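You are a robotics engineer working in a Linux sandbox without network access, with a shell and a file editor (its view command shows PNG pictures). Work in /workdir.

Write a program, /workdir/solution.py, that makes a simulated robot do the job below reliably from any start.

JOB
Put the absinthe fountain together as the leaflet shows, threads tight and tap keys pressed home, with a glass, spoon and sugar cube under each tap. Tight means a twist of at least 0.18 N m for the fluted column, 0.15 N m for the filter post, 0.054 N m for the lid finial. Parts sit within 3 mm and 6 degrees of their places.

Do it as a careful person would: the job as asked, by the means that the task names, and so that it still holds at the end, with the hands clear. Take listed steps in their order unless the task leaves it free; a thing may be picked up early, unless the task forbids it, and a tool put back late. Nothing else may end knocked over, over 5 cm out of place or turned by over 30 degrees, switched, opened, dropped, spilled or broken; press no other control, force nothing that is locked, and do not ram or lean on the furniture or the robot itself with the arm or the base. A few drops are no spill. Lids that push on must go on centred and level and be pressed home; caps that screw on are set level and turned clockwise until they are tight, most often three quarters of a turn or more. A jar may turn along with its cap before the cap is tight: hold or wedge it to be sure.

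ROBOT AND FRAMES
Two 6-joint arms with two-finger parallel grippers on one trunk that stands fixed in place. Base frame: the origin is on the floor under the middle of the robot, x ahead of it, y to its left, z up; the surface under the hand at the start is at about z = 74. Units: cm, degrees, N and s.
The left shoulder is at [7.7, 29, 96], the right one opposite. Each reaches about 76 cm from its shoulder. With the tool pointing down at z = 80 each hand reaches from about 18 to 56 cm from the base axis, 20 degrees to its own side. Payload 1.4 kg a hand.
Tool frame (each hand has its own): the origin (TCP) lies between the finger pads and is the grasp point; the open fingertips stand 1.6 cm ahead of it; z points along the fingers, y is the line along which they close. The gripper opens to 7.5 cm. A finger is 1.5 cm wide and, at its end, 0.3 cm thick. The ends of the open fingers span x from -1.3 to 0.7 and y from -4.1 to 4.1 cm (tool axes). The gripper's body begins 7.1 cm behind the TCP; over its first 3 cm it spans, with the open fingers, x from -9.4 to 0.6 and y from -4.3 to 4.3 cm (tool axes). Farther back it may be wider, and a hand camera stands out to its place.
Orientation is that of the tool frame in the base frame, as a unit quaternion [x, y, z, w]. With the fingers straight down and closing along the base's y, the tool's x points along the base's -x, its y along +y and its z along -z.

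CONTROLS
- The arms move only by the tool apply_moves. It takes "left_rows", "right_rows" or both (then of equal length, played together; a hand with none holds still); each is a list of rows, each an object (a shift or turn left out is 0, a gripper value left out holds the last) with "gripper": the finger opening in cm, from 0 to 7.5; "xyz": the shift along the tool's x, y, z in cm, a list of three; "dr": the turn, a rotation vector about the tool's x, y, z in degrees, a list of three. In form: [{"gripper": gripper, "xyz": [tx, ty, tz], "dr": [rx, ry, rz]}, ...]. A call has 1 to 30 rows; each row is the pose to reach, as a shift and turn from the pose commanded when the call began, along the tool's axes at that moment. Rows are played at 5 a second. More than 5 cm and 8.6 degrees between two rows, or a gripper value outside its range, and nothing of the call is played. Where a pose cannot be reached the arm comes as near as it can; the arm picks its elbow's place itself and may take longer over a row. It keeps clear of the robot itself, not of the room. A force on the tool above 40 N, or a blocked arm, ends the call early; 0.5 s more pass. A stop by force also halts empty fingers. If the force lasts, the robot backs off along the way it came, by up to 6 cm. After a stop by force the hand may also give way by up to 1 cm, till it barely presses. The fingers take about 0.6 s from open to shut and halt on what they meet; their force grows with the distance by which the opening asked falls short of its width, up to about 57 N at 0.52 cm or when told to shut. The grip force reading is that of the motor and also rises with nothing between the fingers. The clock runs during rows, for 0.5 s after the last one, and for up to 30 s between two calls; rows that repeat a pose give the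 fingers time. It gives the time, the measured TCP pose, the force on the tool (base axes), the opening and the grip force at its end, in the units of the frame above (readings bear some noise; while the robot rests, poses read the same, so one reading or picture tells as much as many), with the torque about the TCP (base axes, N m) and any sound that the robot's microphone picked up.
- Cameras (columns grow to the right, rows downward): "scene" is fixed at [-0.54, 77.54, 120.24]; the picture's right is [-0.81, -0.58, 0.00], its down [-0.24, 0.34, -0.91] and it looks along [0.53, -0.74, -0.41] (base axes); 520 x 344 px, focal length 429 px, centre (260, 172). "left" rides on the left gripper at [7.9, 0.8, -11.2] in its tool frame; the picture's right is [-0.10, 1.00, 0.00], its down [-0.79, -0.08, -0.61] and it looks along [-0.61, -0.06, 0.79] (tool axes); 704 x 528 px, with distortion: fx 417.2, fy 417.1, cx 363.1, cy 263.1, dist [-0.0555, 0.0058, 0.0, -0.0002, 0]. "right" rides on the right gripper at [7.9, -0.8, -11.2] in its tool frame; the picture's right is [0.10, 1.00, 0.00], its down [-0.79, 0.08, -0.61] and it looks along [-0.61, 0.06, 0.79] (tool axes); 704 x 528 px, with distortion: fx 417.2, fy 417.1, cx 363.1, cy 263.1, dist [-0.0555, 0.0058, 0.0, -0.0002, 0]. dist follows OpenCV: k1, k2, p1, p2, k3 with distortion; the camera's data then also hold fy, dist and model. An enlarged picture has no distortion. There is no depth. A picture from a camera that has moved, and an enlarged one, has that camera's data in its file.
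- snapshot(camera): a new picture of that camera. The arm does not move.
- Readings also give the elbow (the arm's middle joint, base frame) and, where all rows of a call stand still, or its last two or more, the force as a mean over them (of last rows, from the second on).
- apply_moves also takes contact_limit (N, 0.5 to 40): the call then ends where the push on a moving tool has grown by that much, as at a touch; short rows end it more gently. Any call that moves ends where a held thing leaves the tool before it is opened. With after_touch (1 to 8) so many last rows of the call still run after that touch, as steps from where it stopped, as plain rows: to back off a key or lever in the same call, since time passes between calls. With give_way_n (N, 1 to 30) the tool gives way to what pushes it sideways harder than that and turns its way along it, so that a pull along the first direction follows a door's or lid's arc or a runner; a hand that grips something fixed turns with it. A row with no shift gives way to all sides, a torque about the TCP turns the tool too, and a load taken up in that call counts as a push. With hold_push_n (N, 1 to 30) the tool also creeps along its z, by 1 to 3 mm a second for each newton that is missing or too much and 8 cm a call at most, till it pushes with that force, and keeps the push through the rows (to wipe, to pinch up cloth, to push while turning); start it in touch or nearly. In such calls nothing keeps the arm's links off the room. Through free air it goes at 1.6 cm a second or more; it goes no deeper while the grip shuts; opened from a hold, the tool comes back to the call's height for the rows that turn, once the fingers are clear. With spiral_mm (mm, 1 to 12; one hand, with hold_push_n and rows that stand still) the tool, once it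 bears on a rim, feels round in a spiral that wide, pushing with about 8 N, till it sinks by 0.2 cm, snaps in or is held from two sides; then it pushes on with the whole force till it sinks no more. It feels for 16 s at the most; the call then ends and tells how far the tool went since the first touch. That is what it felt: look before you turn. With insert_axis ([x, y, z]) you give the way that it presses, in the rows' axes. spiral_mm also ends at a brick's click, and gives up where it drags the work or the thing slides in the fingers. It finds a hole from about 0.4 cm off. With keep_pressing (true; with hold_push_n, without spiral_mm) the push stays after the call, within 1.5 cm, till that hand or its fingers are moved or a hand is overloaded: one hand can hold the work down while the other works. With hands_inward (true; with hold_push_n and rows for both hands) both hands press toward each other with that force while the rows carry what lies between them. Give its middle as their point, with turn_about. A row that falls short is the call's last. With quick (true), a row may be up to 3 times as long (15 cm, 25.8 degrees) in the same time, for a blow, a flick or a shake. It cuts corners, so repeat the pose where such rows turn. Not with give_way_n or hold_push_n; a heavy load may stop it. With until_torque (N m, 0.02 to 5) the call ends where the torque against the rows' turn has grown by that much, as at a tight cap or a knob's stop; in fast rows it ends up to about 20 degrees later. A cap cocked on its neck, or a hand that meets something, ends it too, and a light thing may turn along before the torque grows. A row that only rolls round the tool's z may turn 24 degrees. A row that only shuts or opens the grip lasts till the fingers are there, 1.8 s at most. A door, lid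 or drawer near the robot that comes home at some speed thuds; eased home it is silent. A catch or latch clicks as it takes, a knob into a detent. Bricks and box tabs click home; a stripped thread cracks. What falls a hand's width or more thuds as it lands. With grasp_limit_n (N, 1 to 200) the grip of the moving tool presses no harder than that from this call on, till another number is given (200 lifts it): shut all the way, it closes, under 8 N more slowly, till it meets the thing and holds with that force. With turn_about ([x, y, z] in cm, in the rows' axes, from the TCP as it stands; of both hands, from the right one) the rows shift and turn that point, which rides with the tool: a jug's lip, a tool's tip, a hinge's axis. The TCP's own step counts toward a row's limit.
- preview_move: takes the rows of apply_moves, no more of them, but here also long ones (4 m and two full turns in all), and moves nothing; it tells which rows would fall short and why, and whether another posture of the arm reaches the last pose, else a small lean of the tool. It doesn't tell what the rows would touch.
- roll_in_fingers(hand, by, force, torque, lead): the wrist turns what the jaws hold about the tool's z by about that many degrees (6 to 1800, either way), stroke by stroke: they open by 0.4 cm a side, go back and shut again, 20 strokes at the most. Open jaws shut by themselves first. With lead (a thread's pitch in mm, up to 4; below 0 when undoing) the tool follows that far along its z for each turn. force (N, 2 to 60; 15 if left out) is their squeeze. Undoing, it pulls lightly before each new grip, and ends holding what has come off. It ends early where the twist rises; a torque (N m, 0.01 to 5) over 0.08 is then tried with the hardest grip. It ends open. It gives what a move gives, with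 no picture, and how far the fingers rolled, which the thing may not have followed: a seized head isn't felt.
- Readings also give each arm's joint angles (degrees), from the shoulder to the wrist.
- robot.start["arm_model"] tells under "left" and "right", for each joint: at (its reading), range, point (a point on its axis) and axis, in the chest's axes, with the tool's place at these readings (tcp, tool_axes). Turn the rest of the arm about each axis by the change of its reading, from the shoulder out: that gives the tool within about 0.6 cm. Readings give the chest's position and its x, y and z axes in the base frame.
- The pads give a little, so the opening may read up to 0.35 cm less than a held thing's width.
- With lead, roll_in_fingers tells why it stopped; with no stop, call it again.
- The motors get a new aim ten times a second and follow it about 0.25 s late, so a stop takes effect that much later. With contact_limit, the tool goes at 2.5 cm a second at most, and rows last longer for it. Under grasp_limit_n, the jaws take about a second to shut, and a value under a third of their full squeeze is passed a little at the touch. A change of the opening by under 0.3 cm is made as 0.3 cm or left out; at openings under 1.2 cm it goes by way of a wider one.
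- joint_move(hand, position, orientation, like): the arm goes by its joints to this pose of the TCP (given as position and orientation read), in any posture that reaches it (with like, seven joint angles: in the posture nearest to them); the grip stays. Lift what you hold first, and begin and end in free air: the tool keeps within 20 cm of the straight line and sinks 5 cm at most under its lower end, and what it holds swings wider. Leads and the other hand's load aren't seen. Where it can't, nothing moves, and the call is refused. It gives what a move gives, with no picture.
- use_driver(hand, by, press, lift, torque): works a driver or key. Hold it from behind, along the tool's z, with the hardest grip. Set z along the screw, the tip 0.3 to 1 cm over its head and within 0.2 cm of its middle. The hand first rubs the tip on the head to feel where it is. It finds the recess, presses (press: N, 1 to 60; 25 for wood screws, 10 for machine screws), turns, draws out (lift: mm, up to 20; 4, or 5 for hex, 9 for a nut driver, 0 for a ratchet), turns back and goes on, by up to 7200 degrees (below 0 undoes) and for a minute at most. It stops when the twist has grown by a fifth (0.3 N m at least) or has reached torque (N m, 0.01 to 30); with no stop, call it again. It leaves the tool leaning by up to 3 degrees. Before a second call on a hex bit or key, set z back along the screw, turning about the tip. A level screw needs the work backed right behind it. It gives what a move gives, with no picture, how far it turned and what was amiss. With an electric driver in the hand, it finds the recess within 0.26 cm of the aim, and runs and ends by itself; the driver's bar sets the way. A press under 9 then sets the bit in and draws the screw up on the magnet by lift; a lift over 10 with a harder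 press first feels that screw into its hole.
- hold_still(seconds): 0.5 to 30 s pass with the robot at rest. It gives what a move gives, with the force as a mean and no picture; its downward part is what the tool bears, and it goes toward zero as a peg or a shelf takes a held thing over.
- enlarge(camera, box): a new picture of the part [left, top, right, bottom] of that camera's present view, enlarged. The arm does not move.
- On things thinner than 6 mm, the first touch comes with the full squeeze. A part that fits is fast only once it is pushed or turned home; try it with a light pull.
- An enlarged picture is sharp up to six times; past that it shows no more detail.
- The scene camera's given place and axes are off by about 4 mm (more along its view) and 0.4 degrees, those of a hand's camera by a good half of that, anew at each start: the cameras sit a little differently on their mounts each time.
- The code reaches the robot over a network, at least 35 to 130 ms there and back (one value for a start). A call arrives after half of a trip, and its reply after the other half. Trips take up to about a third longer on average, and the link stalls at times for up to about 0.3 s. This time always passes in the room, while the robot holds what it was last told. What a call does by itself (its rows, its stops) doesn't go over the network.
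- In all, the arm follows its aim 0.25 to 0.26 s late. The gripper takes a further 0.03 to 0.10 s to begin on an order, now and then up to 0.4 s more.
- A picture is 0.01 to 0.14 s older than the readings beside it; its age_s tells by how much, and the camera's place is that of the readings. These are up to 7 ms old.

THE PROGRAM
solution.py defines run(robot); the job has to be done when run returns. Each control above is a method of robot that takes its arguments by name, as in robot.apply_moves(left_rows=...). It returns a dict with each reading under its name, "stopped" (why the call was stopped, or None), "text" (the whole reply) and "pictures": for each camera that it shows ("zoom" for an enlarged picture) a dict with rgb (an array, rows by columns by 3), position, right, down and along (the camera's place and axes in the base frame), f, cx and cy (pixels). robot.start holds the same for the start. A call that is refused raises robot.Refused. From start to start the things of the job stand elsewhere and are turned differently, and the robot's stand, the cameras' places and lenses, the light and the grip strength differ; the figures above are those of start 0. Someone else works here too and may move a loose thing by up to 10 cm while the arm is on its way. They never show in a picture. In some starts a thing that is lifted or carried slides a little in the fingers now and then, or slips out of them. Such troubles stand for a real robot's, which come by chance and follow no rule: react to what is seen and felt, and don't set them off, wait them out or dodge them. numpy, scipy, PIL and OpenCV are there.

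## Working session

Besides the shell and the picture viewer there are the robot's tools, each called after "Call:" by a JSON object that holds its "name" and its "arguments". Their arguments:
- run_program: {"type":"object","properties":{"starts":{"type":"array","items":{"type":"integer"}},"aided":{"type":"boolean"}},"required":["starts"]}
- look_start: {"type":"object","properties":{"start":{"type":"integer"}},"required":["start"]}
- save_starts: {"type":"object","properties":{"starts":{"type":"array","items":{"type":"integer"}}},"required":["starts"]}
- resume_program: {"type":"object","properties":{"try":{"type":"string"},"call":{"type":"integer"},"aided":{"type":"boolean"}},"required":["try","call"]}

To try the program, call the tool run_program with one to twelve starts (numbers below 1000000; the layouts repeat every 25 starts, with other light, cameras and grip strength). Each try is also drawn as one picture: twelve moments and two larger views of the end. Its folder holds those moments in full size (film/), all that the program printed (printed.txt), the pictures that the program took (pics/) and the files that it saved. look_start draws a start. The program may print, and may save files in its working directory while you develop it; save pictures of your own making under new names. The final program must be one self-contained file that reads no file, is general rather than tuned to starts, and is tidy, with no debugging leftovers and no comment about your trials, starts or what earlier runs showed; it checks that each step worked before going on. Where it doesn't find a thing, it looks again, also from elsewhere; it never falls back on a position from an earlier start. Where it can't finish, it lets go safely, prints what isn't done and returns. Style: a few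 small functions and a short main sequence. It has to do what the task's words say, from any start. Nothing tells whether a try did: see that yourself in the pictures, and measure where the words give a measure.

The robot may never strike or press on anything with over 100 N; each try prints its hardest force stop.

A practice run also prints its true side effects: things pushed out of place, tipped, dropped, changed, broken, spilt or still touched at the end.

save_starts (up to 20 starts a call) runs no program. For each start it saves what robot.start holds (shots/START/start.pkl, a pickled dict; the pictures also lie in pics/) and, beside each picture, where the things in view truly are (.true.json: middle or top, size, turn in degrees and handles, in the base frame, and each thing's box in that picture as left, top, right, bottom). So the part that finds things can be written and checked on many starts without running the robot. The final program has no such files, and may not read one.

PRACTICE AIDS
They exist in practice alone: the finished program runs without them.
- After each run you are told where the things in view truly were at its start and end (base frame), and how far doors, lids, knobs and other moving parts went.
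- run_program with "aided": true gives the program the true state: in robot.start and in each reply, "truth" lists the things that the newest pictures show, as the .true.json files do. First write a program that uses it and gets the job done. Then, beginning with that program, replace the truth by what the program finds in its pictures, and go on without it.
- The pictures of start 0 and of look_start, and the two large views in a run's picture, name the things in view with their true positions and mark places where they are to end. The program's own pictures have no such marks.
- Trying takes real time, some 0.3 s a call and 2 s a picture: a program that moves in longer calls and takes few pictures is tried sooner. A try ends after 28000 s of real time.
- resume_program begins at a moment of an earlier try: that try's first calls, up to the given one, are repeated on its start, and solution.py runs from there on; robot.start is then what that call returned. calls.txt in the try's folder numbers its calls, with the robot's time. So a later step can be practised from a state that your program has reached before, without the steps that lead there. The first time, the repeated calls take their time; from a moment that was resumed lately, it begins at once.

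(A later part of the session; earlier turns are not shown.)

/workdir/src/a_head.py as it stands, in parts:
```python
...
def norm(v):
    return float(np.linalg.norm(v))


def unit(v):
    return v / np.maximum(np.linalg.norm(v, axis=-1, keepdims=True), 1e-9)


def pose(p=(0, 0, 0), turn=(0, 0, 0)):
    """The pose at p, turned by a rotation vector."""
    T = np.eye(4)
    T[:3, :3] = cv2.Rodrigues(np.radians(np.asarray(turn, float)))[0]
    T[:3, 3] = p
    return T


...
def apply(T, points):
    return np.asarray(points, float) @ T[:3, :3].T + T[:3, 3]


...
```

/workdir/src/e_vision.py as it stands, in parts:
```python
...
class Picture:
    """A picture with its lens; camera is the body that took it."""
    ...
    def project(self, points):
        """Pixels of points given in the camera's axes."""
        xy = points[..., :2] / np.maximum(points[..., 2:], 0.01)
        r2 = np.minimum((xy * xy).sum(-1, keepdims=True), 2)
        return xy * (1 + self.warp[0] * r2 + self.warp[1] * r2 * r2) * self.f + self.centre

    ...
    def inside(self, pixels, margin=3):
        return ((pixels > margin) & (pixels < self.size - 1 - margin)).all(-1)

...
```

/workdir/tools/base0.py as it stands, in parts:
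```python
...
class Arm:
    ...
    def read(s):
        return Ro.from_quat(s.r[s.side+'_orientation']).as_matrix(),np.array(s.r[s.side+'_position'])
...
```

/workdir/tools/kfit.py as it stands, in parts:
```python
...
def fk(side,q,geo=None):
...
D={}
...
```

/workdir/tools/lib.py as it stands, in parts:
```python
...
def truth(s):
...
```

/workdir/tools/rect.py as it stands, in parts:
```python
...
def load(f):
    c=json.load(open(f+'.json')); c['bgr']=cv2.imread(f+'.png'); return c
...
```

```bash
cd /workdir; cat tools/lib.py tools/kfit.py tools/build.py tools/mont.py; cat solution.py | tail -60; ls runs runs/005_start0 | head -40
```

```text
import sys,pickle,json,time,glob,os
sys.path.insert(0,'/workdir/tools')
for _f in sorted(glob.glob('/workdir/src/[a-y]_*.py')): exec(compile(open(_f).read(),_f,'exec'))
from rect import hcat,vcat
np.set_printoptions(precision=2,suppress=True,linewidth=200)
def overlay(im,picture,shape,T,blockers=(),col=(0,0,255),sc=1):
    px,_,_=visible_edges(picture,shape,T,blockers)
    for u in px: cv2.circle(im,tuple((((u+.5)*sc-.5)*16).astype(int)),8,col,-1,cv2.LINE_AA,4)
    return px
def bgr(p,sc=1,g=1.3): return cv2.resize(np.clip(p.rgb[:,:,::-1]*g,0,255).astype(np.uint8),None,fx=sc,fy=sc,interpolation=cv2.INTER_CUBIC if sc>=1 else cv2.INTER_AREA)
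def campose(c):
    T=np.eye(4); T[:3,:3]=Rotation.from_matrix(np.c_[c['right'],c['down'],c['along']]).as_matrix(); T[:3,3]=c['position']; return T
KIND={'marble plinth':'plinth','bell foot':'foot','green knop':'knop','tap crosspiece':'crosspiece','rubber gasket':'gasket','fountain bowl':'bowl','domed lid':'lid','pewter saucer':'saucer','absinthe glass':'glass','slotted spoon':'spoon','sugar cube':'sugar','fluted column':'column'}
def truth(s):
    out={}
    for c in['scene','left','right']:
        for t in json.load(open(f'/workdir/shots/{s}/pics/000_{c}.true.json'))['things']:
            if t['name'] in KIND:
                T=pose(t['centre'][:2]+[t['foot_top_z'][0]],(0,0,t['yaw']))
                if 'spoon' in t['name']: T=T@pose((-2.78,0,0))
                out[str(t['centre'])]=(KIND[t['name']],T)
    return list(out.values())
import sys,pickle,numpy as np
sys.path.insert(0,'/workdir/tools')
from scipy.spatial.transform import Rotation as Ro
from scipy.optimize import least_squares
from base0 import ik
np.set_printoptions(precision=2,suppress=True,linewidth=200)
log=pickle.load(open(sys.argv[1]+'/ba.pkl','rb'))
PT=np.array([[0,0,0],[2,0,0],[2,0,26.4],[26.5,0,32.4],[26.5,0,25.],[26.5,0,20]]); 
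def fk(side,q,geo=None):
    s=1 if side=='left' else -1; n=len(q)
    AX=np.array([[0,0,-s],[0,1,0],[0,1,0],[0,1,0],[s,0,0],[0,0,s]],float); o=np.array([6,30*s,96.])
    R=np.tile(np.eye(3),(n,1,1)); t=np.zeros((n,3)); P=[];A=[];Ts=[]
    a=np.radians(q-[0,0,90,90,90,0])
    for i in range(6):
        if geo is not None:
            g=Ro.from_rotvec(np.radians(geo[i,:3])).as_matrix(); t=R@(PT[i]-g@PT[i]+geo[i,3:])+t; R=R@g
        P.append(R@PT[i]+t+o); A.append(R@AX[i]); r=Ro.from_rotvec(a[:,i,None]*AX[i]).as_matrix()
        t=np.einsum('nij,nj->ni',R,PT[i]-r@PT[i])+t; R=R@r; Ts.append((R,t+o))
    return R@np.diag([-1.,1,-1]),R@np.array([22.1,0,8.37])+t+o,np.array(P),np.array(A),Ts
def torque(side,q):
    R,p,P,A,Ts=fk(side,q)
    com=[(1,[2,0,13],1.2),(2,[14,0,31],1.0),(3,[27,0,27],.45),(4,[26.5,0,22],.4),(5,[26,0,16],.7)]
    T=np.zeros((len(q),6))
    for l,c,m in com:
        X=Ts[l][0]@np.array(c)+Ts[l][1]
        for j in range(l+1): T[:,j]+=(np.cross(X-P[j],[0,0,-9.81*m])*A[j]).sum(1)/100
    return T
D={}
for s in('left','right'):
    L=[e for e in log if e['side']==s and e['sd'][3:].max()<.45]
    Rr=np.array([Ro.from_quat(e['read'][s+'_orientation']).as_matrix() for e in L]); pr=np.array([e['read'][s+'_position'] for e in L])
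    qj=np.array([np.array(e['read'][s+'_joint angles'])[[0,1,3,4,5,6]] for e in L])
    Rm=Ro.from_matrix(np.swapaxes(Rr,1,2)@np.array([e['R'] for e in L])).mean().as_matrix(); pm=np.einsum('nji,nj->ni',Rr,np.array([e['p'] for e in L])-pr).mean(0)
    # tool pose from the camera's reading (more digits)
    Rr=np.array([e['R'] for e in L])@Rm.T
    q=np.array([ik(s,p,R) for p,R in zip(pr,Rr)])
    print(s,len(L),'ik-read',(q-qj).mean(0),(q-qj).std(0),pm,Ro.from_matrix(Rm).as_rotvec(degrees=True))
    D[s]=dict(q=q,Rm=Rm,pm=pm,Rt=np.array([e['Rt'] for e in L]),pt=np.array([e['pt'] for e in L]),T=torque(s,q),dq=np.sign(np.diff(q,axis=0,prepend=q[:1])))
def run(terms,show=True):
    sizes=dict(off=6,mount=6,base=6,sag=6,gain=6,sign=6,dirn=6,geo=36,s1=12,s2=12)
    sig=dict(off=3,mount=.3,base=.3,sag=1,gain=2,sign=1,dirn=1,geo=.3,s1=2,s2=1)
    n=sum(sizes[t] for t in terms)
    def un(v):
        o={};k=0
        for t in terms: o[t]=v[k:k+sizes[t]]; k+=sizes[t]
        return o
    def res(v,full=False):
        out=[];pri=[v[:7]*.01];ex={}
        G=Ro.from_rotvec(np.radians(v[:3])).as_matrix()
        for k,s in enumerate(D):
            d=D[s]; w=un(v[7+k*n:7+(k+1)*n]); q=d['q']; dq=np.zeros_like(q); a=np.radians(q-[0,0,90,0,90,0])
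            for t in w: pri.append(w[t]/sig[t]*.1)
            z=np.zeros(6)
            dq=w.get('off',z)+w.get('sag',z)*d['T']+w.get('gain',z)*a+w.get('sign',z)*np.tanh(d['T']/.03)+w.get('dirn',z)*d['dq']
            if 's1' in w: dq=dq+w['s1'][:6]*np.sin(a)+w['s1'][6:]*np.cos(a)
            if 's2' in w: dq=dq+w['s2'][:6]*np.sin(2*a)+w['s2'][6:]*np.cos(2*a)
            R,p,*_=fk(s,q+dq,w['geo'].reshape(6,6) if 'geo' in w else None)
            m=w.get('mount',z); pc=p+R@(d['pm']+m[3:]); Rc=R@Ro.from_rotvec(np.radians(m[:3])).as_matrix()@d['Rm']
            b=w.get('base',z); B=Ro.from_rotvec(np.radians(b[:3])).as_matrix(); o=np.array([6,30-60*k,92]); pc=(pc-o)@B.T+o+b[3:]; Rc=B@Rc
            pt=(d['pt']-[50,0,90])@G.T*(1+v[6]/100)+[50,0,90]+v[3:6]; Rt=G@d['Rt']
            e=np.c_[Ro.from_matrix(Rt@np.swapaxes(Rc,1,2)).as_rotvec(degrees=True),pt-pc]; out.append(e.ravel()); ex[s]=(e,w)
        return ex if full else np.concatenate(out+pri)
    S=least_squares(res,np.zeros(7+2*n),loss='soft_l1',f_scale=.3,max_nfev=12); ex=res(S.x,True)
    print('==',terms,'gauge',S.x[:7])
    for s,(e,w) in ex.items():
        print('  ',s,'rms',1.48*np.median(abs(e),0),*(f'{t} {w[t]}' for t in w if show and t!='geo'))
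    return ex
if __name__=='__main__':
    run(['off']); run(['off','mount']); run(['off','mount','sag']); run(['off','mount','gain']); run(['off','mount','sag','gain'])
    run(['off','mount','sag','gain','sign'],0);run(['off','mount','sag','gain','dirn'],0);run(['off','mount','sag','gain','geo'],0);run(['off','mount','sag','s1','s2'],0)
import glob,sys
def source(dev=True):
    return ''.join(open(f).read() for f in sorted(glob.glob('/workdir/src/[a-y]_*.py')))
if __name__=='__main__':
    s=source()
    for f in sys.argv[1:]: s+='\n\n'+open(f).read()
    open('/workdir/solution.py','w').write(s); compile(s,'solution.py','exec'); print(len(s.splitlines()),'lines')
import sys, cv2, numpy as np
# usage: mont.py out cols scale files...
out, cols, sc = sys.argv[1], int(sys.argv[2]), float(sys.argv[3])
ims=[]
for f in sys.argv[4:]:
    im=cv2.imread(f)
    im=cv2.resize(im,None,fx=sc,fy=sc,interpolation=cv2.INTER_CUBIC if sc>1 else cv2.INTER_AREA)
    cv2.putText(im,f.split('/')[-1][:-4],(3,12),0,0.4,(0,255,255),1)
    ims.append(im)
h=max(i.shape[0] for i in ims); w=max(i.shape[1] for i in ims)
rows=(len(ims)+cols-1)//cols
M=np.zeros((rows*h,cols*w,3),np.uint8)
for k,i in enumerate(ims):
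    M[k//cols*h:k//cols*h+i.shape[0],k%cols*w:k%cols*w+i.shape[1]]=i
cv2.imwrite(out,M)
import sys
sys.path.insert(0,'/workdir/tools')
from nav0 import *
def run(robot):
    L,R=Arm(robot,'left'),Arm(robot,'right'); log=[]
    def shot(a,name,box=None,cam=None):
        cam=cam or a.side
        r=robot.snapshot(camera=cam) if box is None else robot.enlarge(camera=cam,box=box)
        log.append(dict(name=name,side=cam,read={k:v for k,v in a.r.items() if k not in('pictures','truth')},pic=list(r['pictures'].values())[0]))
    def view(a,name,tgt,dist,yaw,pitch,w=300):
        Rm=tool(yaw,pitch); d=Rm@[-.33,0,.944]; p=np.array(tgt)-d*dist-Rm@[7.9,0,-11.2]
        try: goj(a,p,Rm)
        except AssertionError as e: print(name,e); return
        shot(a,name+'_full'); x=363+(-40 if a.side=='left' else 0)
        shot(a,name,[x-w//2,max(0,130-w*3//8),x+w//2,max(0,130-w*3//8)+w*3//4])
    goj(R,[25,-35,100],tool(0,85))
    view(L,'post',[53.1,28.5,75],28,0,80,240); view(L,'key',[43.3,20.5,74.5],24,0,80,150); view(L,'cross',[33.5,8,76],28,-15,85,420)
    view(L,'plinth',[54,7,75],34,-20,70,440);view(L,'rack',[36,32,76],38,0,85,360);view(L,'bowl',[69.8,25,80],30,0,60,300)
    view(L,'leaf',[84,4,86],40,-10,45,400)
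    for b in ([150,20,330,155],[310,20,490,155],[150,110,330,245],[310,110,490,245]): shot(L,'leafz',b)
    goj(L,[28,35,102],tool(0,85))
    view(R,'spoon',[37.4,-26,75.5],28,0,85,330); view(R,'saucer',[37.9,-9.8,74.5],24,10,85,200); view(R,'finial',[68.2,-14.2,75],32,10,60,150); view(R,'glass',[61,-21.5,79],30,0,40,300)
    # the left gripper as the right camera sees it
    goj(R,[38,-22,108],tool(60,15)); goj(L,[45,14,106],tool(-10,15)); 
    Rm=tool(80,15); goj(R,[40,-16,107],Rm)
    for g in (7.5,0):
        goj(L,L.p,L.R,g); R.r=L.r; shot(R,'gripR%d'%g); shot(L,'gripS%d'%g,[150,0,400,165],'scene'); shot(L,'self%d'%g)
    goj(R,[25,-35,100],tool(0,85),0); shot(R,'selfR')
    goj(L,[42,30,103],tool(35,10),0); shot(L,'gripS',None,'scene')
    goj(L,[42,25,100],tool(35,40),0); shot(L,'gripS',None,'scene')
    pickle.dump(log,open('geo.pkl','wb'))
runs:
002_start0
003_start0
004_start13
004_start2
005_start0
006_start0

runs/005_start0:
ba.pkl
cal.pkl
calls.txt
film
film.png
match.pkl
pics
printed.txt
solution.py
```

```bash
cd /workdir; cat tools/ba2.py; python3 -c "
import json
t=json.load(open('shots/0/pics/000_scene.true.json'))
print(type(t)); 
for x in (t if isinstance(t,list) else t.get('things',t)): print(x)
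" | cut -c1-300
```

```text
import sys,pickle,numpy as np
sys.path.insert(0,'/workdir/tools')
from scipy.spatial.transform import Rotation as Ro
import scipy.sparse as sp
from camfit import pts,proj
np.set_printoptions(precision=2,suppress=True,linewidth=200)
M,log=pickle.load(open(sys.argv[1]+'/match.pkl','rb'))
off=np.cumsum([0]+[len(e['x']) for e in log]); N=len(log)
par=np.arange(off[-1]); 
E=np.concatenate([np.c_[off[i]+m[:,0],off[j]+m[:,1]] for i,j,m in M])
from scipy.sparse.csgraph import connected_components
n,lab=connected_components(sp.coo_matrix((np.ones(len(E)),(E[:,0],E[:,1])),shape=(off[-1],)*2),directed=False)
cam=np.repeat(np.arange(N),np.diff(off)); X=np.concatenate([e['x'] for e in log])
cnt=np.bincount(lab); u=np.unique(lab*1000+cam); ucnt=np.bincount(u//1000,minlength=n)
keep=(cnt[lab]>=3)&(cnt[lab]<=ucnt[lab]*1.1)
cam,X,lab=cam[keep],X[keep],np.unique(lab[keep],return_inverse=True)[1]; P=lab.max()+1
R=np.array([e['R'] for e in log]); p=np.array([e['p'] for e in log]); R0=R.copy(); p0=p.copy()
print(P,len(cam))
def skew(v):
    S=np.zeros(v.shape[:-1]+(3,3)); S[...,0,1]=-v[...,2];S[...,0,2]=v[...,1];S[...,1,2]=-v[...,0]; return S-np.swapaxes(S,-1,-2)
def tri(w):
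    d=np.einsum('nij,nj->ni',R[cam],np.c_[X,np.ones(len(X))]); d/=np.linalg.norm(d,axis=1,keepdims=True)
    A=(np.eye(3)-d[:,:,None]*d[:,None,:])*w[:,None,None]; H=np.zeros((P,3,3)); b=np.zeros((P,3))
    np.add.at(H,lab,A); np.add.at(b,lab,np.einsum('nij,nj->ni',A,p[cam])); return np.linalg.solve(H+1e-9*np.eye(3),b[...,None])[...,0]
Q=tri(np.ones(len(cam)))
boxes=[[(pts(t),np.array(t['box'])) for t in (e['truth'] or []) if 'box' in t and pts(t) is not None] for e in log]
print('boxes',sum(map(len,boxes)))
for it,sc in enumerate([30,20,10,5,3,2,1,1,.6,.5,.5,.5,.5,.5,.5,.5]):
    if it in(2,4,6): Q=tri(w+1e-6)
    d=Q[lab]-p[cam]; Y=np.einsum('nji,nj->ni',R[cam],d); z=np.maximum(Y[:,2],1)
    r=(Y[:,:2]/z[:,None]-X)*417; e2=(r**2).sum(1); w=1/(1+e2/sc**2)**2*(Y[:,2]>8)
    Jp=np.zeros((len(z),2,3)); Jp[:,0,0]=Jp[:,1,1]=417/z; Jp[:,:,2]=-417*Y[:,:2]/z[:,None]**2
    Jq=Jp@np.swapaxes(R[cam],1,2); Jc=np.concatenate([Jq@skew(d),-Jq],2)
    s=np.sqrt(w)[:,None,None]/.3; Jq=Jq*s; Jc=Jc*s; rr=r*s[:,0]
    V=np.zeros((P,3,3)); np.add.at(V,lab,np.swapaxes(Jq,1,2)@Jq); V+=1e-3*np.eye(3); gq=np.zeros((P,3)); np.add.at(gq,lab,np.einsum('nij,ni->nj',Jq,rr))
    U=np.zeros((N,6,6)); np.add.at(U,cam,np.swapaxes(Jc,1,2)@Jc); gc=np.zeros((N,6)); np.add.at(gc,cam,np.einsum('nij,ni->nj',Jc,rr))
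    W=np.swapaxes(Jc,1,2)@Jq
    Ws=sp.coo_matrix((W.ravel(),((cam[:,None,None]*6+np.arange(6)[:,None]+0*np.arange(3)).ravel(),(lab[:,None,None]*3+np.arange(3)+0*np.arange(6)[:,None]).ravel())),shape=(6*N,3*P)).tocsr()
    Vi=sp.block_diag(list(np.linalg.inv(V))).tocsr()
    for i in range(N):
        pr=np.r_[[1/.06**2]*3,[1/1.5**2]*3]; U[i]+=np.diag(pr); gc[i]+=pr*np.r_[Ro.from_matrix(R[i]@R0[i].T).as_rotvec(),p[i]-p0[i]]
        if boxes[i]:
            def f(v):
                o=[]
                for Pp,b in boxes[i]:
                    u=proj(log[i]['pic'],Ro.from_rotvec(v[:3]).as_matrix()@R[i],p[i]+v[3:],Pp); o+=list(np.r_[u.min(0),u.max(0)]-b)
                return np.array(o)
            f0=f(np.zeros(6)); J=np.array([(f(v)-f0)/1e-5 for v in np.eye(6)*1e-5]).T; wb=1/(1+f0**2/(2*sc+.5)**2)**2/1.5**2
            U[i]+=J.T@(J*wb[:,None]); gc[i]+=J.T@(f0*wb)
    S=sp.block_diag(list(U)).toarray()-(Ws@Vi@Ws.T).toarray(); dc=-np.linalg.solve(S,gc.ravel()-Ws@(Vi@gq.ravel()))
    Q=Q-(Vi@(gq.ravel()+Ws.T@dc)).reshape(-1,3); dc=dc.reshape(-1,6); R=Ro.from_rotvec(dc[:,:3]).as_matrix()@R; p=p+dc[:,3:]
print('med',np.median(np.sqrt(e2)),(e2<1).mean())
C=np.linalg.inv(S); sd=np.sqrt(np.diag(C)).reshape(-1,6)
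for i,e in enumerate(log): e['Rt']=R[i]; e['pt']=p[i]; e['sd']=sd[i]
pickle.dump(log,open(sys.argv[1]+'/ba.pkl','wb'))
for i,e in list(enumerate(log))[::4]:
    s=e['side']; tcp=np.array(e['read'][s+'_position']); dR=R[i]@R0[i].T; Rt=Ro.from_quat(e['read'][s+'_orientation']).as_matrix()
    print(s[0],np.array(e['read'][s+'_joint angles'])[[0,1,3,4,5,6]].round(),'rot(tool)',Rt.T@Ro.from_matrix(dR).as_rotvec(degrees=True),'tcp',dR@(tcp-p0[i])+p[i]-tcp,'sd',np.degrees(sd[i,:3].max()).round(2),sd[i,3:].max().round(2))
<class 'dict'>
{'name': 'marble plinth', 'centre': [54.0, 7.0, 76.5], 'size': [30.0, 11.0, 5.0], 'yaw': -90.0, 'tilt': 0, 'foot_top_z': [74.0, 79.0], 'box': [184, 162, 300, 229]}
{'name': 'bell foot', 'centre': [43.0, 9.7, 75.1], 'size': [5.8, 5.8, 2.2], 'yaw': 174.0, 'tilt': 0, 'foot_top_z': [74.0, 76.2], 'box': [267, 200, 294, 219]}
{'name': 'green knop', 'centre': [65.6, 1.1, 74.8], 'size': [3.2, 3.2, 1.6], 'yaw': 30.0, 'tilt': 0, 'foot_top_z': [74.0, 75.6], 'box': [219, 166, 231, 175]}
{'name': 'tap crosspiece', 'centre': [33.5, 8.0, 75.5], 'size': [21.7, 3.4, 3.0], 'yaw': 76.0, 'tilt': 0, 'foot_top_z': [74.0, 77.0], 'box': [284, 193, 358, 240]}
{'name': 'rubber gasket', 'centre': [42.3, -1.2, 75.6], 'size': [3.6, 3.6, 0.5], 'yaw': -101.0, 'tilt': 0, 'foot_top_z': [75.4, 75.9], 'box': [301, 183, 316, 192]}
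{'name': 'fountain bowl', 'centre': [69.8, 25.1, 78.5], 'size': [9.9, 9.7, 9.0], 'yaw': 88.0, 'tilt': 0, 'foot_top_z': [74.0, 83.0], 'box': [114, 161, 162, 211]}
{'name': 'domed lid', 'centre': [48.4, 39.9, 76.2], 'size': [9.3, 9.3, 4.4], 'yaw': 90.0, 'tilt': 0, 'foot_top_z': [74.0, 78.4], 'box': [128, 254, 184, 291]}
{'name': 'pewter saucer', 'centre': [37.9, -9.8, 74.7], 'size': [5.8, 5.8, 1.4], 'yaw': 92.0, 'tilt': 0, 'foot_top_z': [74.0, 75.4], 'box': [330, 175, 354, 190]}
{'name': 'absinthe glass', 'centre': [61.0, -21.5, 79.2], 'size': [6.2, 6.0, 10.5], 'yaw': 178.0, 'tilt': 0, 'foot_top_z': [74.0, 84.5], 'box': [277, 114, 296, 154]}
{'name': 'slotted spoon', 'centre': [34.7, -26.3, 75.6], 'size': [14.8, 3.3, 0.2], 'yaw': -86.0, 'tilt': 0, 'foot_top_z': [75.5, 75.7], 'box': [369, 151, 391, 171]}
{'name': 'sugar cube', 'centre': [44.7, 15.4, 74.7], 'size': [1.6, 1.6, 1.5], 'yaw': 108.0, 'tilt': 0, 'foot_top_z': [74.0, 75.5], 'box': [253, 213, 263, 223]}
{'name': 'pewter saucer', 'centre': [70.6, -23.9, 74.7], 'size': [5.8, 5.8, 1.4], 'yaw': -114.0, 'tilt': 0, 'foot_top_z': [74.0, 75.4], 'box': [256, 134, 275, 145]}
{'name': 'absinthe glass', 'centre': [68.4, -6.5, 79.2], 'size': [6.2, 6.0, 10.5], 'yaw': 103.0, 'tilt': 0, 'foot_top_z': [74.0, 84.5], 'box': [222, 122, 246, 165]}
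{'name': 'slotted spoon', 'centre': [40.1, -25.9, 75.6], 'size': [14.8, 3.3, 0.2], 'yaw': -86.0, 'tilt': 0, 'foot_top_z': [75.5, 75.7], 'box': [349, 148, 371, 166]}
{'name': 'sugar cube', 'centre': [66.1, 11.7, 74.7], 'size': [1.6, 1.6, 1.5], 'yaw': -121.0, 'tilt': 0, 'foot_top_z': [74.0, 75.5], 'box': [191, 181, 200, 190]}
{'name': 'fluted column', 'centre': [37.0, 41.2, 84.6], 'size': [2.8, 2.8, 17.6], 'yaw': -90.0, 'tilt': 0, 'foot_top_z': [75.8, 93.4], 'box': [185, 194, 209, 304]}
```

View /workdir/start0/pics/000_scene.png

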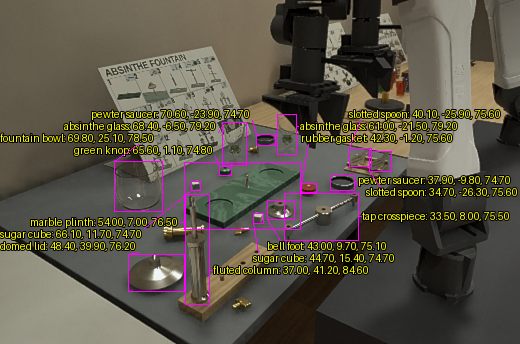

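```bash
cd /workdir; cat > tools/align.py <<'EOF'
exec(open('/workdir/tools/lib.py').read())
log=pickle.load(open('runs/005_start0/ba.pkl','rb'))
print(log[0].keys(), log[0]['pic'].keys())
tr=[t for t in truth(0) if t[0] not in('glass','bowl')]
obs=[]
for i,e in enumerate(log):
    if e['sd'][3:].max()>.45: continue
    C=np.eye(4); C[:3,:3]=e['Rt']; C[:3,3]=e['pt']
    P=Picture(e['pic'],None)
    for k,(kind,T) in enumerate(tr):
        Tc=inv(C)@pose((.4,-.6,.2))@T
        m=apply(Tc,SHAPES[kind].middle)
        if m[2]<5 or m[2]>50 or not P.inside(P.project(m),20): continue
        f=Fit(P,SHAPES[kind],Tc,np.diag(np.square([1,1,1.5,.5,.5,.5])))
        if f.score>.45 and f.count>25:
            mm=apply(f.pose,SHAPES[kind].middle)
            obs.append((i,k,f.score,C[:3,3],C[:3,:3]@mm))
pickle.dump((tr,obs),open('tmp/align.pkl','wb'))
A=[];B=[]
for k,(kind,T) in enumerate(tr):
    o=[x for x in obs if x[1]==k]
    if len(o)<4: continue
    c=np.array([x[3] for x in o]); d=unit(np.array([x[4] for x in o])); w=np.ones(len(o))
    for it in range(10):
        M=(np.eye(3)-d[:,:,None]*d[:,None,:])*w[:,None,None]
        X=np.linalg.solve(M.sum(0),np.einsum('nij,nj->i',M,c))
        r=np.linalg.norm(np.cross(X-c,d),axis=1); w=1/(1+(r/.08)**2)
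    Y=apply(T,SHAPES[kind].middle); A.append(X);B.append(Y)
    print(kind,len(o),X-Y,np.median(r).round(3),'depth ratio',np.median([norm(x[4])/norm(X-x[3]) for x in o]).round(4))
A=np.array(A);B=np.array(B)
from scipy.optimize import least_squares
def G(v,X): return (X-[50,0,75])@pose(turn=v[:3])[:3,:3].T*(1+v[6]/100)+[50,0,75]+v[3:6]
S=least_squares(lambda v:(G(v,A)-B).ravel(),np.zeros(7),loss='soft_l1',f_scale=.05); print(S.x); print(G(S.x,A)-B)
for e in log: e['pt']=G(S.x,e['pt']); e['Rt']=pose(turn=S.x[:3])[:3,:3]@e['Rt']
os.makedirs('tmp/al',exist_ok=True)
for e in log: e['pic']={k:v for k,v in e['pic'].items() if k!='rgb'}
pickle.dump(log,open('tmp/al/ba.pkl','wb'))
EOF
time python3 tools/align.py
```

```text
dict_keys(['side', 'read', 'pic', 'truth', 'cmd', 'x', 'R', 'p', 'Rt', 'pt', 'sd']) dict_keys(['position', 'right', 'down', 'along', 'f', 'cx', 'cy', 'fy', 'dist', 'model', 'age_s'])Traceback (most recent call last):
  File "/workdir/tools/align.py", line 9, in <module>
    P=Picture(e['pic'],None)
  File "/workdir/src/e_vision.py", line 9, in __init__
    self.rgb, self.camera, self.f = data["rgb"], camera, data["f"]
                                    ~~~~^^^^^^^
KeyError: 'rgb'

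real	0m0.574s
user	0m0.592s
sys	0m0.060s
```

```bash
cd /workdir; ls runs/005_start0/pics | head -8; ls runs/005_start0/pics | wc -l; python3 -c "
import pickle
l=pickle.load(open('runs/005_start0/cal.pkl','rb')); print(len(l), l[0].keys(), l[0]['pic'].keys())
b=pickle.load(open('runs/005_start0/ba.pkl','rb')); print(len(b)); print(l[5]['pic']['position'],b[5]['pic']['position'])"
sed -i "s#^print(log\[0\].keys().*#cal=pickle.load(open('runs/005_start0/cal.pkl','rb'))#; s#Picture(e\['pic'\],None)#Picture(cal[i]['pic'],None)#" tools/align.py; time python3 tools/align.py
```

```text
000_left.json
000_left.png
000_right.json
000_right.png
000_scene.json
000_scene.png
004_left.json
004_left.png
204Traceback (most recent call last):
  File "<string>", line 3, in <module>
    l=pickle.load(open('runs/005_start0/cal.pkl','rb')); print(len(l), l[0].keys(), l[0]['pic'].keys())
                                                                       ~^^^
KeyError: 0
Traceback (most recent call last):
  File "/workdir/tools/align.py", line 9, in <module>
    P=Picture(cal[i]['pic'],None)
              ~~~^^^
KeyError: 0

real	0m0.475s
user	0m0.536s
sys	0m0.143s
```

```bash
cd /workdir; python3 -c "
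import pickle
l=pickle.load(open('runs/005_start0/cal.pkl','rb')); print(l.keys()); 
for k,v in l.items(): print(k,type(v),len(v))
print(l['log'][0]['pic'].keys())"; sed -i "s#cal=pickle.load(open('runs/005_start0/cal.pkl','rb'))#cal=pickle.load(open('runs/005_start0/cal.pkl','rb'))['log']#" tools/align.py; time python3 tools/align.py
```

```text
dict_keys(['start', 'log'])
start <class 'dict'> 24
log <class 'list'> 99
dict_keys(['position', 'right', 'down', 'along', 'f', 'cx', 'cy', 'fy', 'dist', 'model', 'age_s', 'rgb'])
plinth 41 [-0.31 -0.58  0.85] 0.024 depth ratio 1.0115
foot 30 [-0.13 -0.59  0.65] 0.035 depth ratio 1.013
knop 27 [-0.43 -0.57  1.1 ] 0.029 depth ratio 1.0169
crosspiece 20 [ 0.03 -0.45  0.47] 0.065 depth ratio 1.0119
gasket 28 [-0.25 -0.4   0.83] 0.031 depth ratio 1.0173
lid 5 [-0.08 -0.89  0.19] 0.032 depth ratio 1.0124
saucer 10 [-0.24 -0.38  0.87] 0.064 depth ratio 1.0199
sugar 19 [-0.05 -0.61  0.49] 0.031 depth ratio 1.0062
saucer 5 [-0.72 -0.4   1.77] 0.019 depth ratio 1.031
sugar 20 [-0.42 -0.72  0.98] 0.03 depth ratio 1.0151
[ 1.07  1.01  0.4   0.28  0.52 -0.93  1.08]
[[ 0.01 -0.01  0.  ]
 [ 0.02 -0.04  0.03]
 [ 0.03  0.04 -0.08]
 [ 0.1   0.02 -0.01]
 [-0.02  0.02  0.03]
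 [-0.06  0.    0.04]
 [-0.02 -0.07 -0.02]
 [ 0.07  0.03 -0.06]
 [-0.04 -0.03  0.05]
 [-0.04  0.01 -0.01]]
real	0m3.434s
user	0m6.183s
sys	0m0.314s
```

```bash
cd /workdir; cat > tools/kfit2.py <<'EOF'
import sys; sys.argv=[sys.argv[0],'/workdir/tmp/al']
exec(open('/workdir/tools/kfit.py').read().split('def run(')[0])
def run(terms,show=True,gs=30):
    sizes=dict(off=6,mount=6,base=6,sag=6,gain=6,sign=6,dirn=6,geo=36,s1=12,s2=12,bt=3,tool=6,len=4)
    sig=dict(off=3,mount=.3,base=2,sag=1,gain=2,sign=1,dirn=1,geo=1,s1=2,s2=1,bt=2,tool=2,len=1)
    n=sum(sizes[t] for t in terms)
    def un(v):
        o={};k=0
        for t in terms: o[t]=v[k:k+sizes[t]]; k+=sizes[t]
        return o
    def res(v,full=False):
        out=[];pri=[v[:7]*gs];ex={}
        G=Ro.from_rotvec(np.radians(v[:3])).as_matrix()
        for k,s in enumerate(D):
            d=D[s]; w=un(v[7+k*n:7+(k+1)*n]); q=d['q']; dq=np.zeros_like(q); a=np.radians(q-[0,0,90,0,90,0])
            for t in w: pri.append(w[t]/sig[t]*.1)
            z=np.zeros(6)
            dq=w.get('off',z)+w.get('sag',z)*d['T']+w.get('gain',z)*a+w.get('sign',z)*np.tanh(d['T']/.03)+w.get('dirn',z)*d['dq']
            if 's1' in w: dq=dq+w['s1'][:6]*np.sin(a)+w['s1'][6:]*np.cos(a)
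            if 's2' in w: dq=dq+w['s2'][:6]*np.sin(2*a)+w['s2'][6:]*np.cos(2*a)
            R,p,*_=fk(s,q+dq,w['geo'].reshape(6,6) if 'geo' in w else None)
            m=w.get('tool',z); p=p+R@m[3:]; R=R@Ro.from_rotvec(np.radians(m[:3])).as_matrix()
            m=w.get('mount',z); pc=p+R@(d['pm']+m[3:]); Rc=R@Ro.from_rotvec(np.radians(m[:3])).as_matrix()@d['Rm']
            b=w.get('base',z); B=Ro.from_rotvec(np.radians(b[:3])).as_matrix(); o=np.array([6,30-60*k,92]); pc=(pc-o)@B.T+o+b[3:]+w.get('bt',0); Rc=B@Rc
            pt=(d['pt']-[50,0,75])@G.T*(1+v[6]/100)+[50,0,75]+v[3:6]; Rt=G@d['Rt']
            e=np.c_[Ro.from_matrix(Rt@np.swapaxes(Rc,1,2)).as_rotvec(degrees=True),pt-pc]; out.append(e.ravel()); ex[s]=(e,w)
        return ex if full else np.concatenate(out+pri)
    S=least_squares(res,np.zeros(7+2*n),loss='soft_l1',f_scale=.3,max_nfev=15); ex=res(S.x,True)
    print('==',terms,'gauge',S.x[:7])
    for s,(e,w) in ex.items():
        print('  ',s,'rms',1.48*np.median(abs(e),0),*(f'{t} {w[t]}' for t in w if show and t!='geo'))
    return ex
if __name__=='__main__':
    run([]); run(['off']); run(['off','mount','sag']);run(['off','mount','sag','bt']); run(['off','mount','sag','base']); run(['off','tool','sag']);run(['off','tool','sag','base']); run(['off','mount','sag','base','gain'])
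EOF
python3 tools/kfit2.py
```

```text
left 49 ik-read [-0.01  0.01 -0.02  0.02  0.    0.  ] [0.04 0.04 0.05 0.05 0.04 0.04] [  7.97   0.9  -11.24] [-28.39 -31.34  91.77]
right 50 ik-read [-0.   -0.    0.01 -0.01 -0.02 -0.  ] [0.04 0.05 0.05 0.06 0.07 0.05] [  7.99  -0.78 -11.19] [-30.53 -27.69  81.13]
== [] gauge [-0.1  -0.91 -0.01 -0.01  0.01  0.34  0.  ]
   left rms [7.51 1.6  1.93 0.23 0.77 0.49]
   right rms [2.13 1.31 4.15 0.32 1.02 0.22]
== ['off'] gauge [-0.01 -0.   -0.   -0.65  0.01 -0.    0.  ]
   left rms [0.27 0.17 0.11 0.22 0.33 0.28] off [ 1.05  0.74  0.13  2.25  3.4  -2.91]
   right rms [0.1  0.19 0.23 0.13 0.09 0.12] off [-0.72  0.22  0.19  1.73 -2.4  -3.  ]
== ['off', 'mount', 'sag'] gauge [-0.   -0.11  0.   -0.01  0.   -0.    0.  ]
   left rms [0.28 0.1  0.15 0.24 0.27 0.34] off [ 0.87  0.47  0.17  1.28  3.23 -1.6 ] mount [-0.12 -0.18  1.48 -0.79  0.22  0.21] sag [-0.    0.03  0.11  0.41 -0.24  0.01]
   right rms [0.15 0.06 0.24 0.17 0.23 0.2 ] off [-0.73  0.09  0.12  1.12 -2.46 -1.6 ] mount [ 0.14  0.09 -1.41 -0.34 -0.57  0.33] sag [ 0.    0.03  0.01  0.33  0.19 -0.01]
== ['off', 'mount', 'sag', 'bt'] gauge [-0.   -0.08  0.    0.   -0.    0.    0.  ]
   left rms [0.28 0.15 0.17 0.18 0.15 0.18] off [ 0.86  0.06  0.19  0.84  3.06 -1.6 ] mount [-0.27 -0.27  1.49 -0.07  0.29  0.08] sag [ 0.    0.02  0.32  0.24 -0.19  0.01] bt [ 0.89 -0.35  0.73]
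   right rms [0.13 0.18 0.21 0.17 0.09 0.1 ] off [-0.28 -0.02  0.11  0.56 -2.21 -1.39] mount [ 0.14  0.06 -1.31 -0.11 -0.16  0.27] sag [-0.    0.03  0.18  0.13  0.19 -0.  ] bt [ 0.66 -0.43  0.51]
== ['off', 'mount', 'sag', 'base'] gauge [ 0.  0. -0. -0.  0.  0.  0.]
   left rms [0.08 0.05 0.12 0.09 0.11 0.1 ] off [ 0.46  0.23  0.57  2.14  3.02 -1.55] mount [-0.07  0.15  1.24  0.02  0.26  0.14] sag [-0.    0.04  0.12  0.19  0.33  0.03] base [-0.01 -1.11 -0.47  1.33 -0.35  0.2 ]
   right rms [0.04 0.05 0.17 0.1  0.08 0.05] off [-0.31 -0.23  0.26  1.37 -2.79 -1.5 ] mount [ 0.22  0.07 -1.19 -0.06 -0.23  0.26] sag [0.   0.05 0.05 0.3  0.7  0.02] base [-0.21 -0.39 -0.31  0.8  -0.24  0.15]
== ['off', 'tool', 'sag'] gauge [-0.   -0.   -0.22 -0.04 -0.   -0.01 -0.  ]
   left rms [0.26 0.13 0.15 0.26 0.29 0.36] off [ 0.91  0.52  0.15  1.24  3.14 -1.6 ] tool [-0.1  -0.14  1.58 -0.85  0.12  0.2 ] sag [-0.    0.03  0.11  0.46 -0.27  0.01]
   right rms [0.14 0.09 0.19 0.15 0.23 0.17] off [-0.76  0.13  0.11  1.1  -2.41 -1.46] tool [ 0.14  0.11 -1.42 -0.33 -0.37  0.32] sag [-0.    0.04  0.01  0.36  0.21 -0.01]
== ['off', 'tool', 'sag', 'base'] gauge [-0.02  0.    0.    0.01 -0.   -0.    0.  ]
   left rms [0.17 0.2  0.27 0.18 0.22 0.23] off [ 0.42  0.11  0.14  0.63  2.23 -1.22] tool [-0.21 -0.07  1.2  -0.26  0.21  0.11] sag [-0.    0.04  0.36  0.31 -0.19  0.  ] base [ 0.92 -0.75 -0.42  0.92 -0.01  0.69]
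   right rms [0.18 0.32 0.24 0.18 0.1  0.1 ] off [-0.06  0.    0.08  0.45 -1.88 -1.28] tool [-0.06  0.01 -1.28 -0.16 -0.01  0.21] sag [ 0.    0.03  0.18  0.17  0.07 -0.  ] base [-0.01  0.05 -0.06  0.62 -0.47  0.49]
== ['off', 'mount', 'sag', 'base', 'gain'] gauge [-0.04 -0.07  0.    0.   -0.    0.    0.  ]
   left rms [0.15 0.29 0.27 0.15 0.21 0.21] off [ 0.42  0.08  0.07  0.47  2.19 -1.24] mount [-0.21 -0.01  1.15 -0.22  0.31  0.12] sag [ 0.    0.03  0.3   0.41 -0.1  -0.  ] base [ 0.97 -0.63 -0.42  0.92  0.04  0.56] gain [ 0.   -0.06  0.04  0.41  0.26 -0.16]
   right rms [0.2  0.35 0.24 0.16 0.1  0.1 ] off [-0.03 -0.    0.05  0.36 -1.79 -1.31] mount [-0.09  0.01 -1.25 -0.17 -0.18  0.21] sag [ 0.    0.02  0.17  0.25  0.04 -0.01] base [-0.01  0.08 -0.03  0.65 -0.48  0.43] gain [-0.06  0.01  0.02  0.24 -0.08 -0.14]
```

```bash
cd /workdir; python3 - <<'EOF'
s=open('tools/kfit2.py').read()
s=s.replace("S=least_squares(res,np.zeros(7+2*n),loss='soft_l1',f_scale=.3,max_nfev=15); ex=res(S.x,True)",
"""x=np.zeros(7+2*n); nd=6*sum(len(d['q']) for d in D.values())
    for it in range(7):
        r=res(x); J=np.array([(res(x+v)-r)/1e-4 for v in np.eye(len(x))*1e-4]).T
        w=np.ones(len(r)); 
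        if it>1: w[:nd]=1/np.sqrt(1+(r[:nd]/.15)**2)
        x=x-np.linalg.lstsq(J*w[:,None],r*w,rcond=None)[0]
    class S: pass
    S.x=x; ex=res(x,True)""")
s=s[:s.index("if __name__")]+'''if __name__=='__main__':
    run(['off','mount','sag'],gs=.001);run(['off','mount','sag']);run(['off','mount','sag','bt']); run(['off','mount','sag','base']); run(['off','tool','sag']);run(['off','tool','sag','base']); run(['off','mount','sag','gain']);run(['off','mount','sag','base','gain']); run(['off','mount','sag','geo'])
'''
open('tools/kfit2.py','w').write(s)
EOF
python3 tools/kfit2.py
```

```text
left 49 ik-read [-0.01  0.01 -0.02  0.02  0.    0.  ] [0.04 0.04 0.05 0.05 0.04 0.04] [  7.97   0.9  -11.24] [-28.39 -31.34  91.77]
right 50 ik-read [-0.   -0.    0.01 -0.01 -0.02 -0.  ] [0.04 0.05 0.05 0.06 0.07 0.05] [  7.99  -0.78 -11.19] [-30.53 -27.69  81.13]
== ['off', 'mount', 'sag'] gauge [ 0.03  0.84  0.5  -1.38  0.64 -0.37  0.27]
   left rms [0.09 0.06 0.11 0.08 0.08 0.07] off [ 0.48  0.11  0.1   3.11  3.08 -2.77] mount [-0.12  0.06  0.05  0.01 -0.09 -0.05] sag [0.   0.04 0.02 0.24 0.3  0.7 ]
   right rms [0.1  0.06 0.17 0.06 0.08 0.06] off [-0.16  0.1  -0.53  2.16 -2.85 -2.65] mount [ 0.19  0.16 -0.03 -0.06  0.01  0.18] sag [-0.    0.05  0.05  0.34  1.16  0.77]
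== ['off', 'mount', 'sag'] gauge [-0.  0. -0. -0.  0. -0.  0.]
   left rms [0.24 0.06 0.14 0.13 0.22 0.3 ] off [ 0.92  0.86 -2.    3.27  3.26 -2.97] mount [-0.11 -0.17  0.03 -0.45 -0.05  0.72] sag [-0.    0.03  0.13  0.16 -0.17  0.46]
   right rms [0.07 0.06 0.18 0.1  0.19 0.19] off [-0.79  0.25 -1.73  2.41 -2.57 -3.06] mount [ 0.19 -0.    0.04 -0.2  -0.31  0.6 ] sag [-0.    0.03  0.16  0.05  0.51  0.25]
== ['off', 'mount', 'sag', 'bt'] gauge [ 0.  0.  0. -0.  0.  0. -0.]
   left rms [0.21 0.07 0.13 0.07 0.1  0.1 ] off [ 0.93 -0.59  0.53  3.25  3.26 -2.96] mount [-0.13 -0.2   0.04  0.01 -0.05 -0.16] sag [-0.    0.04 -0.07  0.31 -0.14  0.63] bt [ 1.4  -0.49 -0.45]
   right rms [0.06 0.05 0.2  0.06 0.1  0.09] off [-0.6  -0.4   0.33  2.15 -2.54 -2.88] mount [ 0.27 -0.01 -0.04 -0.08  0.03  0.18] sag [-0.    0.04 -0.07  0.27  0.53  0.16] bt [ 0.78 -0.12 -0.22]
== ['off', 'mount', 'sag', 'base'] gauge [ 0.  0.  0. -0.  0.  0.  0.]
   left rms [0.07 0.05 0.13 0.05 0.09 0.07] off [ 0.64  0.2  -0.17  3.38  3.02 -2.79] mount [-0.08  0.13  0.03 -0.05 -0.03 -0.04] sag [-0.    0.04  0.05  0.21  0.55  0.59] base [-0.07 -1.16 -0.28  1.49 -0.4  -0.51]
   right rms [0.05 0.05 0.15 0.06 0.09 0.04] off [-0.45 -0.33  0.09  2.05 -2.78 -2.68] mount [ 0.22  0.06 -0.03 -0.07  0.    0.17] sag [ 0.    0.05 -0.02  0.34  0.76  0.54] base [-0.18 -0.4  -0.2   0.88 -0.17 -0.23]
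== ['off', 'tool', 'sag'] gauge [-0.  0. -0. -0.  0. -0.  0.]
   left rms [0.23 0.06 0.14 0.13 0.22 0.29] off [ 0.92  0.83 -2.01  3.31  3.25 -2.08] tool [-0.12 -0.18  0.92 -0.5   0.03  0.72] sag [-0.    0.03  0.13  0.16 -0.15  0.47]
   right rms [0.07 0.06 0.19 0.1  0.19 0.19] off [-0.79  0.23 -1.72  2.42 -2.57 -2.11] tool [ 0.19 -0.   -0.91 -0.21 -0.42  0.61] sag [0.   0.03 0.16 0.05 0.51 0.25]
== ['off', 'tool', 'sag', 'base'] gauge [ 0.  0.  0. -0.  0.  0.  0.]
   left rms [0.07 0.05 0.13 0.05 0.09 0.07] off [ 0.64  0.2  -0.18  3.38  3.02 -1.96] tool [-0.09  0.13  0.87 -0.02  0.04 -0.02] sag [0.   0.04 0.05 0.21 0.55 0.59] base [-0.07 -1.16 -0.28  1.49 -0.4  -0.52]
   right rms [0.05 0.05 0.15 0.05 0.08 0.04] off [-0.44 -0.33  0.08  2.05 -2.78 -1.88] tool [ 0.22  0.06 -0.83 -0.06 -0.1   0.19] sag [ 0.    0.05 -0.02  0.34  0.76  0.54] base [-0.18 -0.4  -0.2   0.88 -0.17 -0.23]
== ['off', 'mount', 'sag', 'gain'] gauge [-0.  0. -0. -0.  0. -0.  0.]
   left rms [0.17 0.09 0.1  0.13 0.22 0.32] off [ 0.92  2.09 -3.42  3.06  3.25 -2.98] mount [-0.11 -0.09  0.03 -0.39 -0.05  0.72] sag [-0.   -0.16  0.34  0.31  1.15 -0.17] gain [-0.03  1.52  0.1   0.11  0.84 -0.22]
   right rms [0.08 0.07 0.19 0.08 0.18 0.21] off [-0.75  0.4  -1.55  2.12 -2.57 -3.07] mount [ 0.18  0.03  0.04 -0.17 -0.3   0.58] sag [-0.    0.02  0.11  0.21  0.8  -0.92] gain [-0.1   0.25  0.14  0.11  0.14 -0.13]
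== ['off', 'mount', 'sag', 'base', 'gain'] gauge [ 0.  0.  0. -0.  0.  0.  0.]
   left rms [0.06 0.05 0.12 0.05 0.08 0.06] off [ 0.68  0.69 -0.6   3.43  3.03 -2.77] mount [-0.1   0.18  0.04 -0.03 -0.04 -0.05] sag [ 0.   -0.03  0.11  0.19  0.82 -0.17] base [-0.08 -1.16 -0.3   1.48 -0.38 -0.53] gain [-0.12  0.53 -0.   -0.06  0.14 -0.09]
   right rms [0.04 0.06 0.15 0.06 0.09 0.05] off [-0.43 -0.25  0.05  2.2  -2.79 -2.67] mount [ 0.22  0.09 -0.03 -0.05  0.    0.14] sag [-0.    0.03 -0.02  0.29  0.68 -0.3 ] base [-0.21 -0.38 -0.19  0.9  -0.17 -0.27] gain [-0.02  0.03 -0.09 -0.12 -0.01 -0.09]
== ['off', 'mount', 'sag', 'geo'] gauge [ 0.  0.  0. -0.  0.  0.  0.]
   left rms [0.06 0.05 0.12 0.06 0.07 0.07] off [ 0.75  0.33  0.48  2.03  2.56 -2.52] mount [-0.04  0.13  0.04 -0.03 -0.06  0.  ] sag [-0.    0.04  0.06  0.19  0.56  0.47]
   right rms [0.05 0.05 0.15 0.05 0.08 0.03] off [-0.59 -0.17  0.17  1.28 -2.4  -2.42] mount [ 0.22  0.07 -0.03 -0.06  0.01  0.01] sag [0.   0.05 0.03 0.27 0.74 0.7 ]
```

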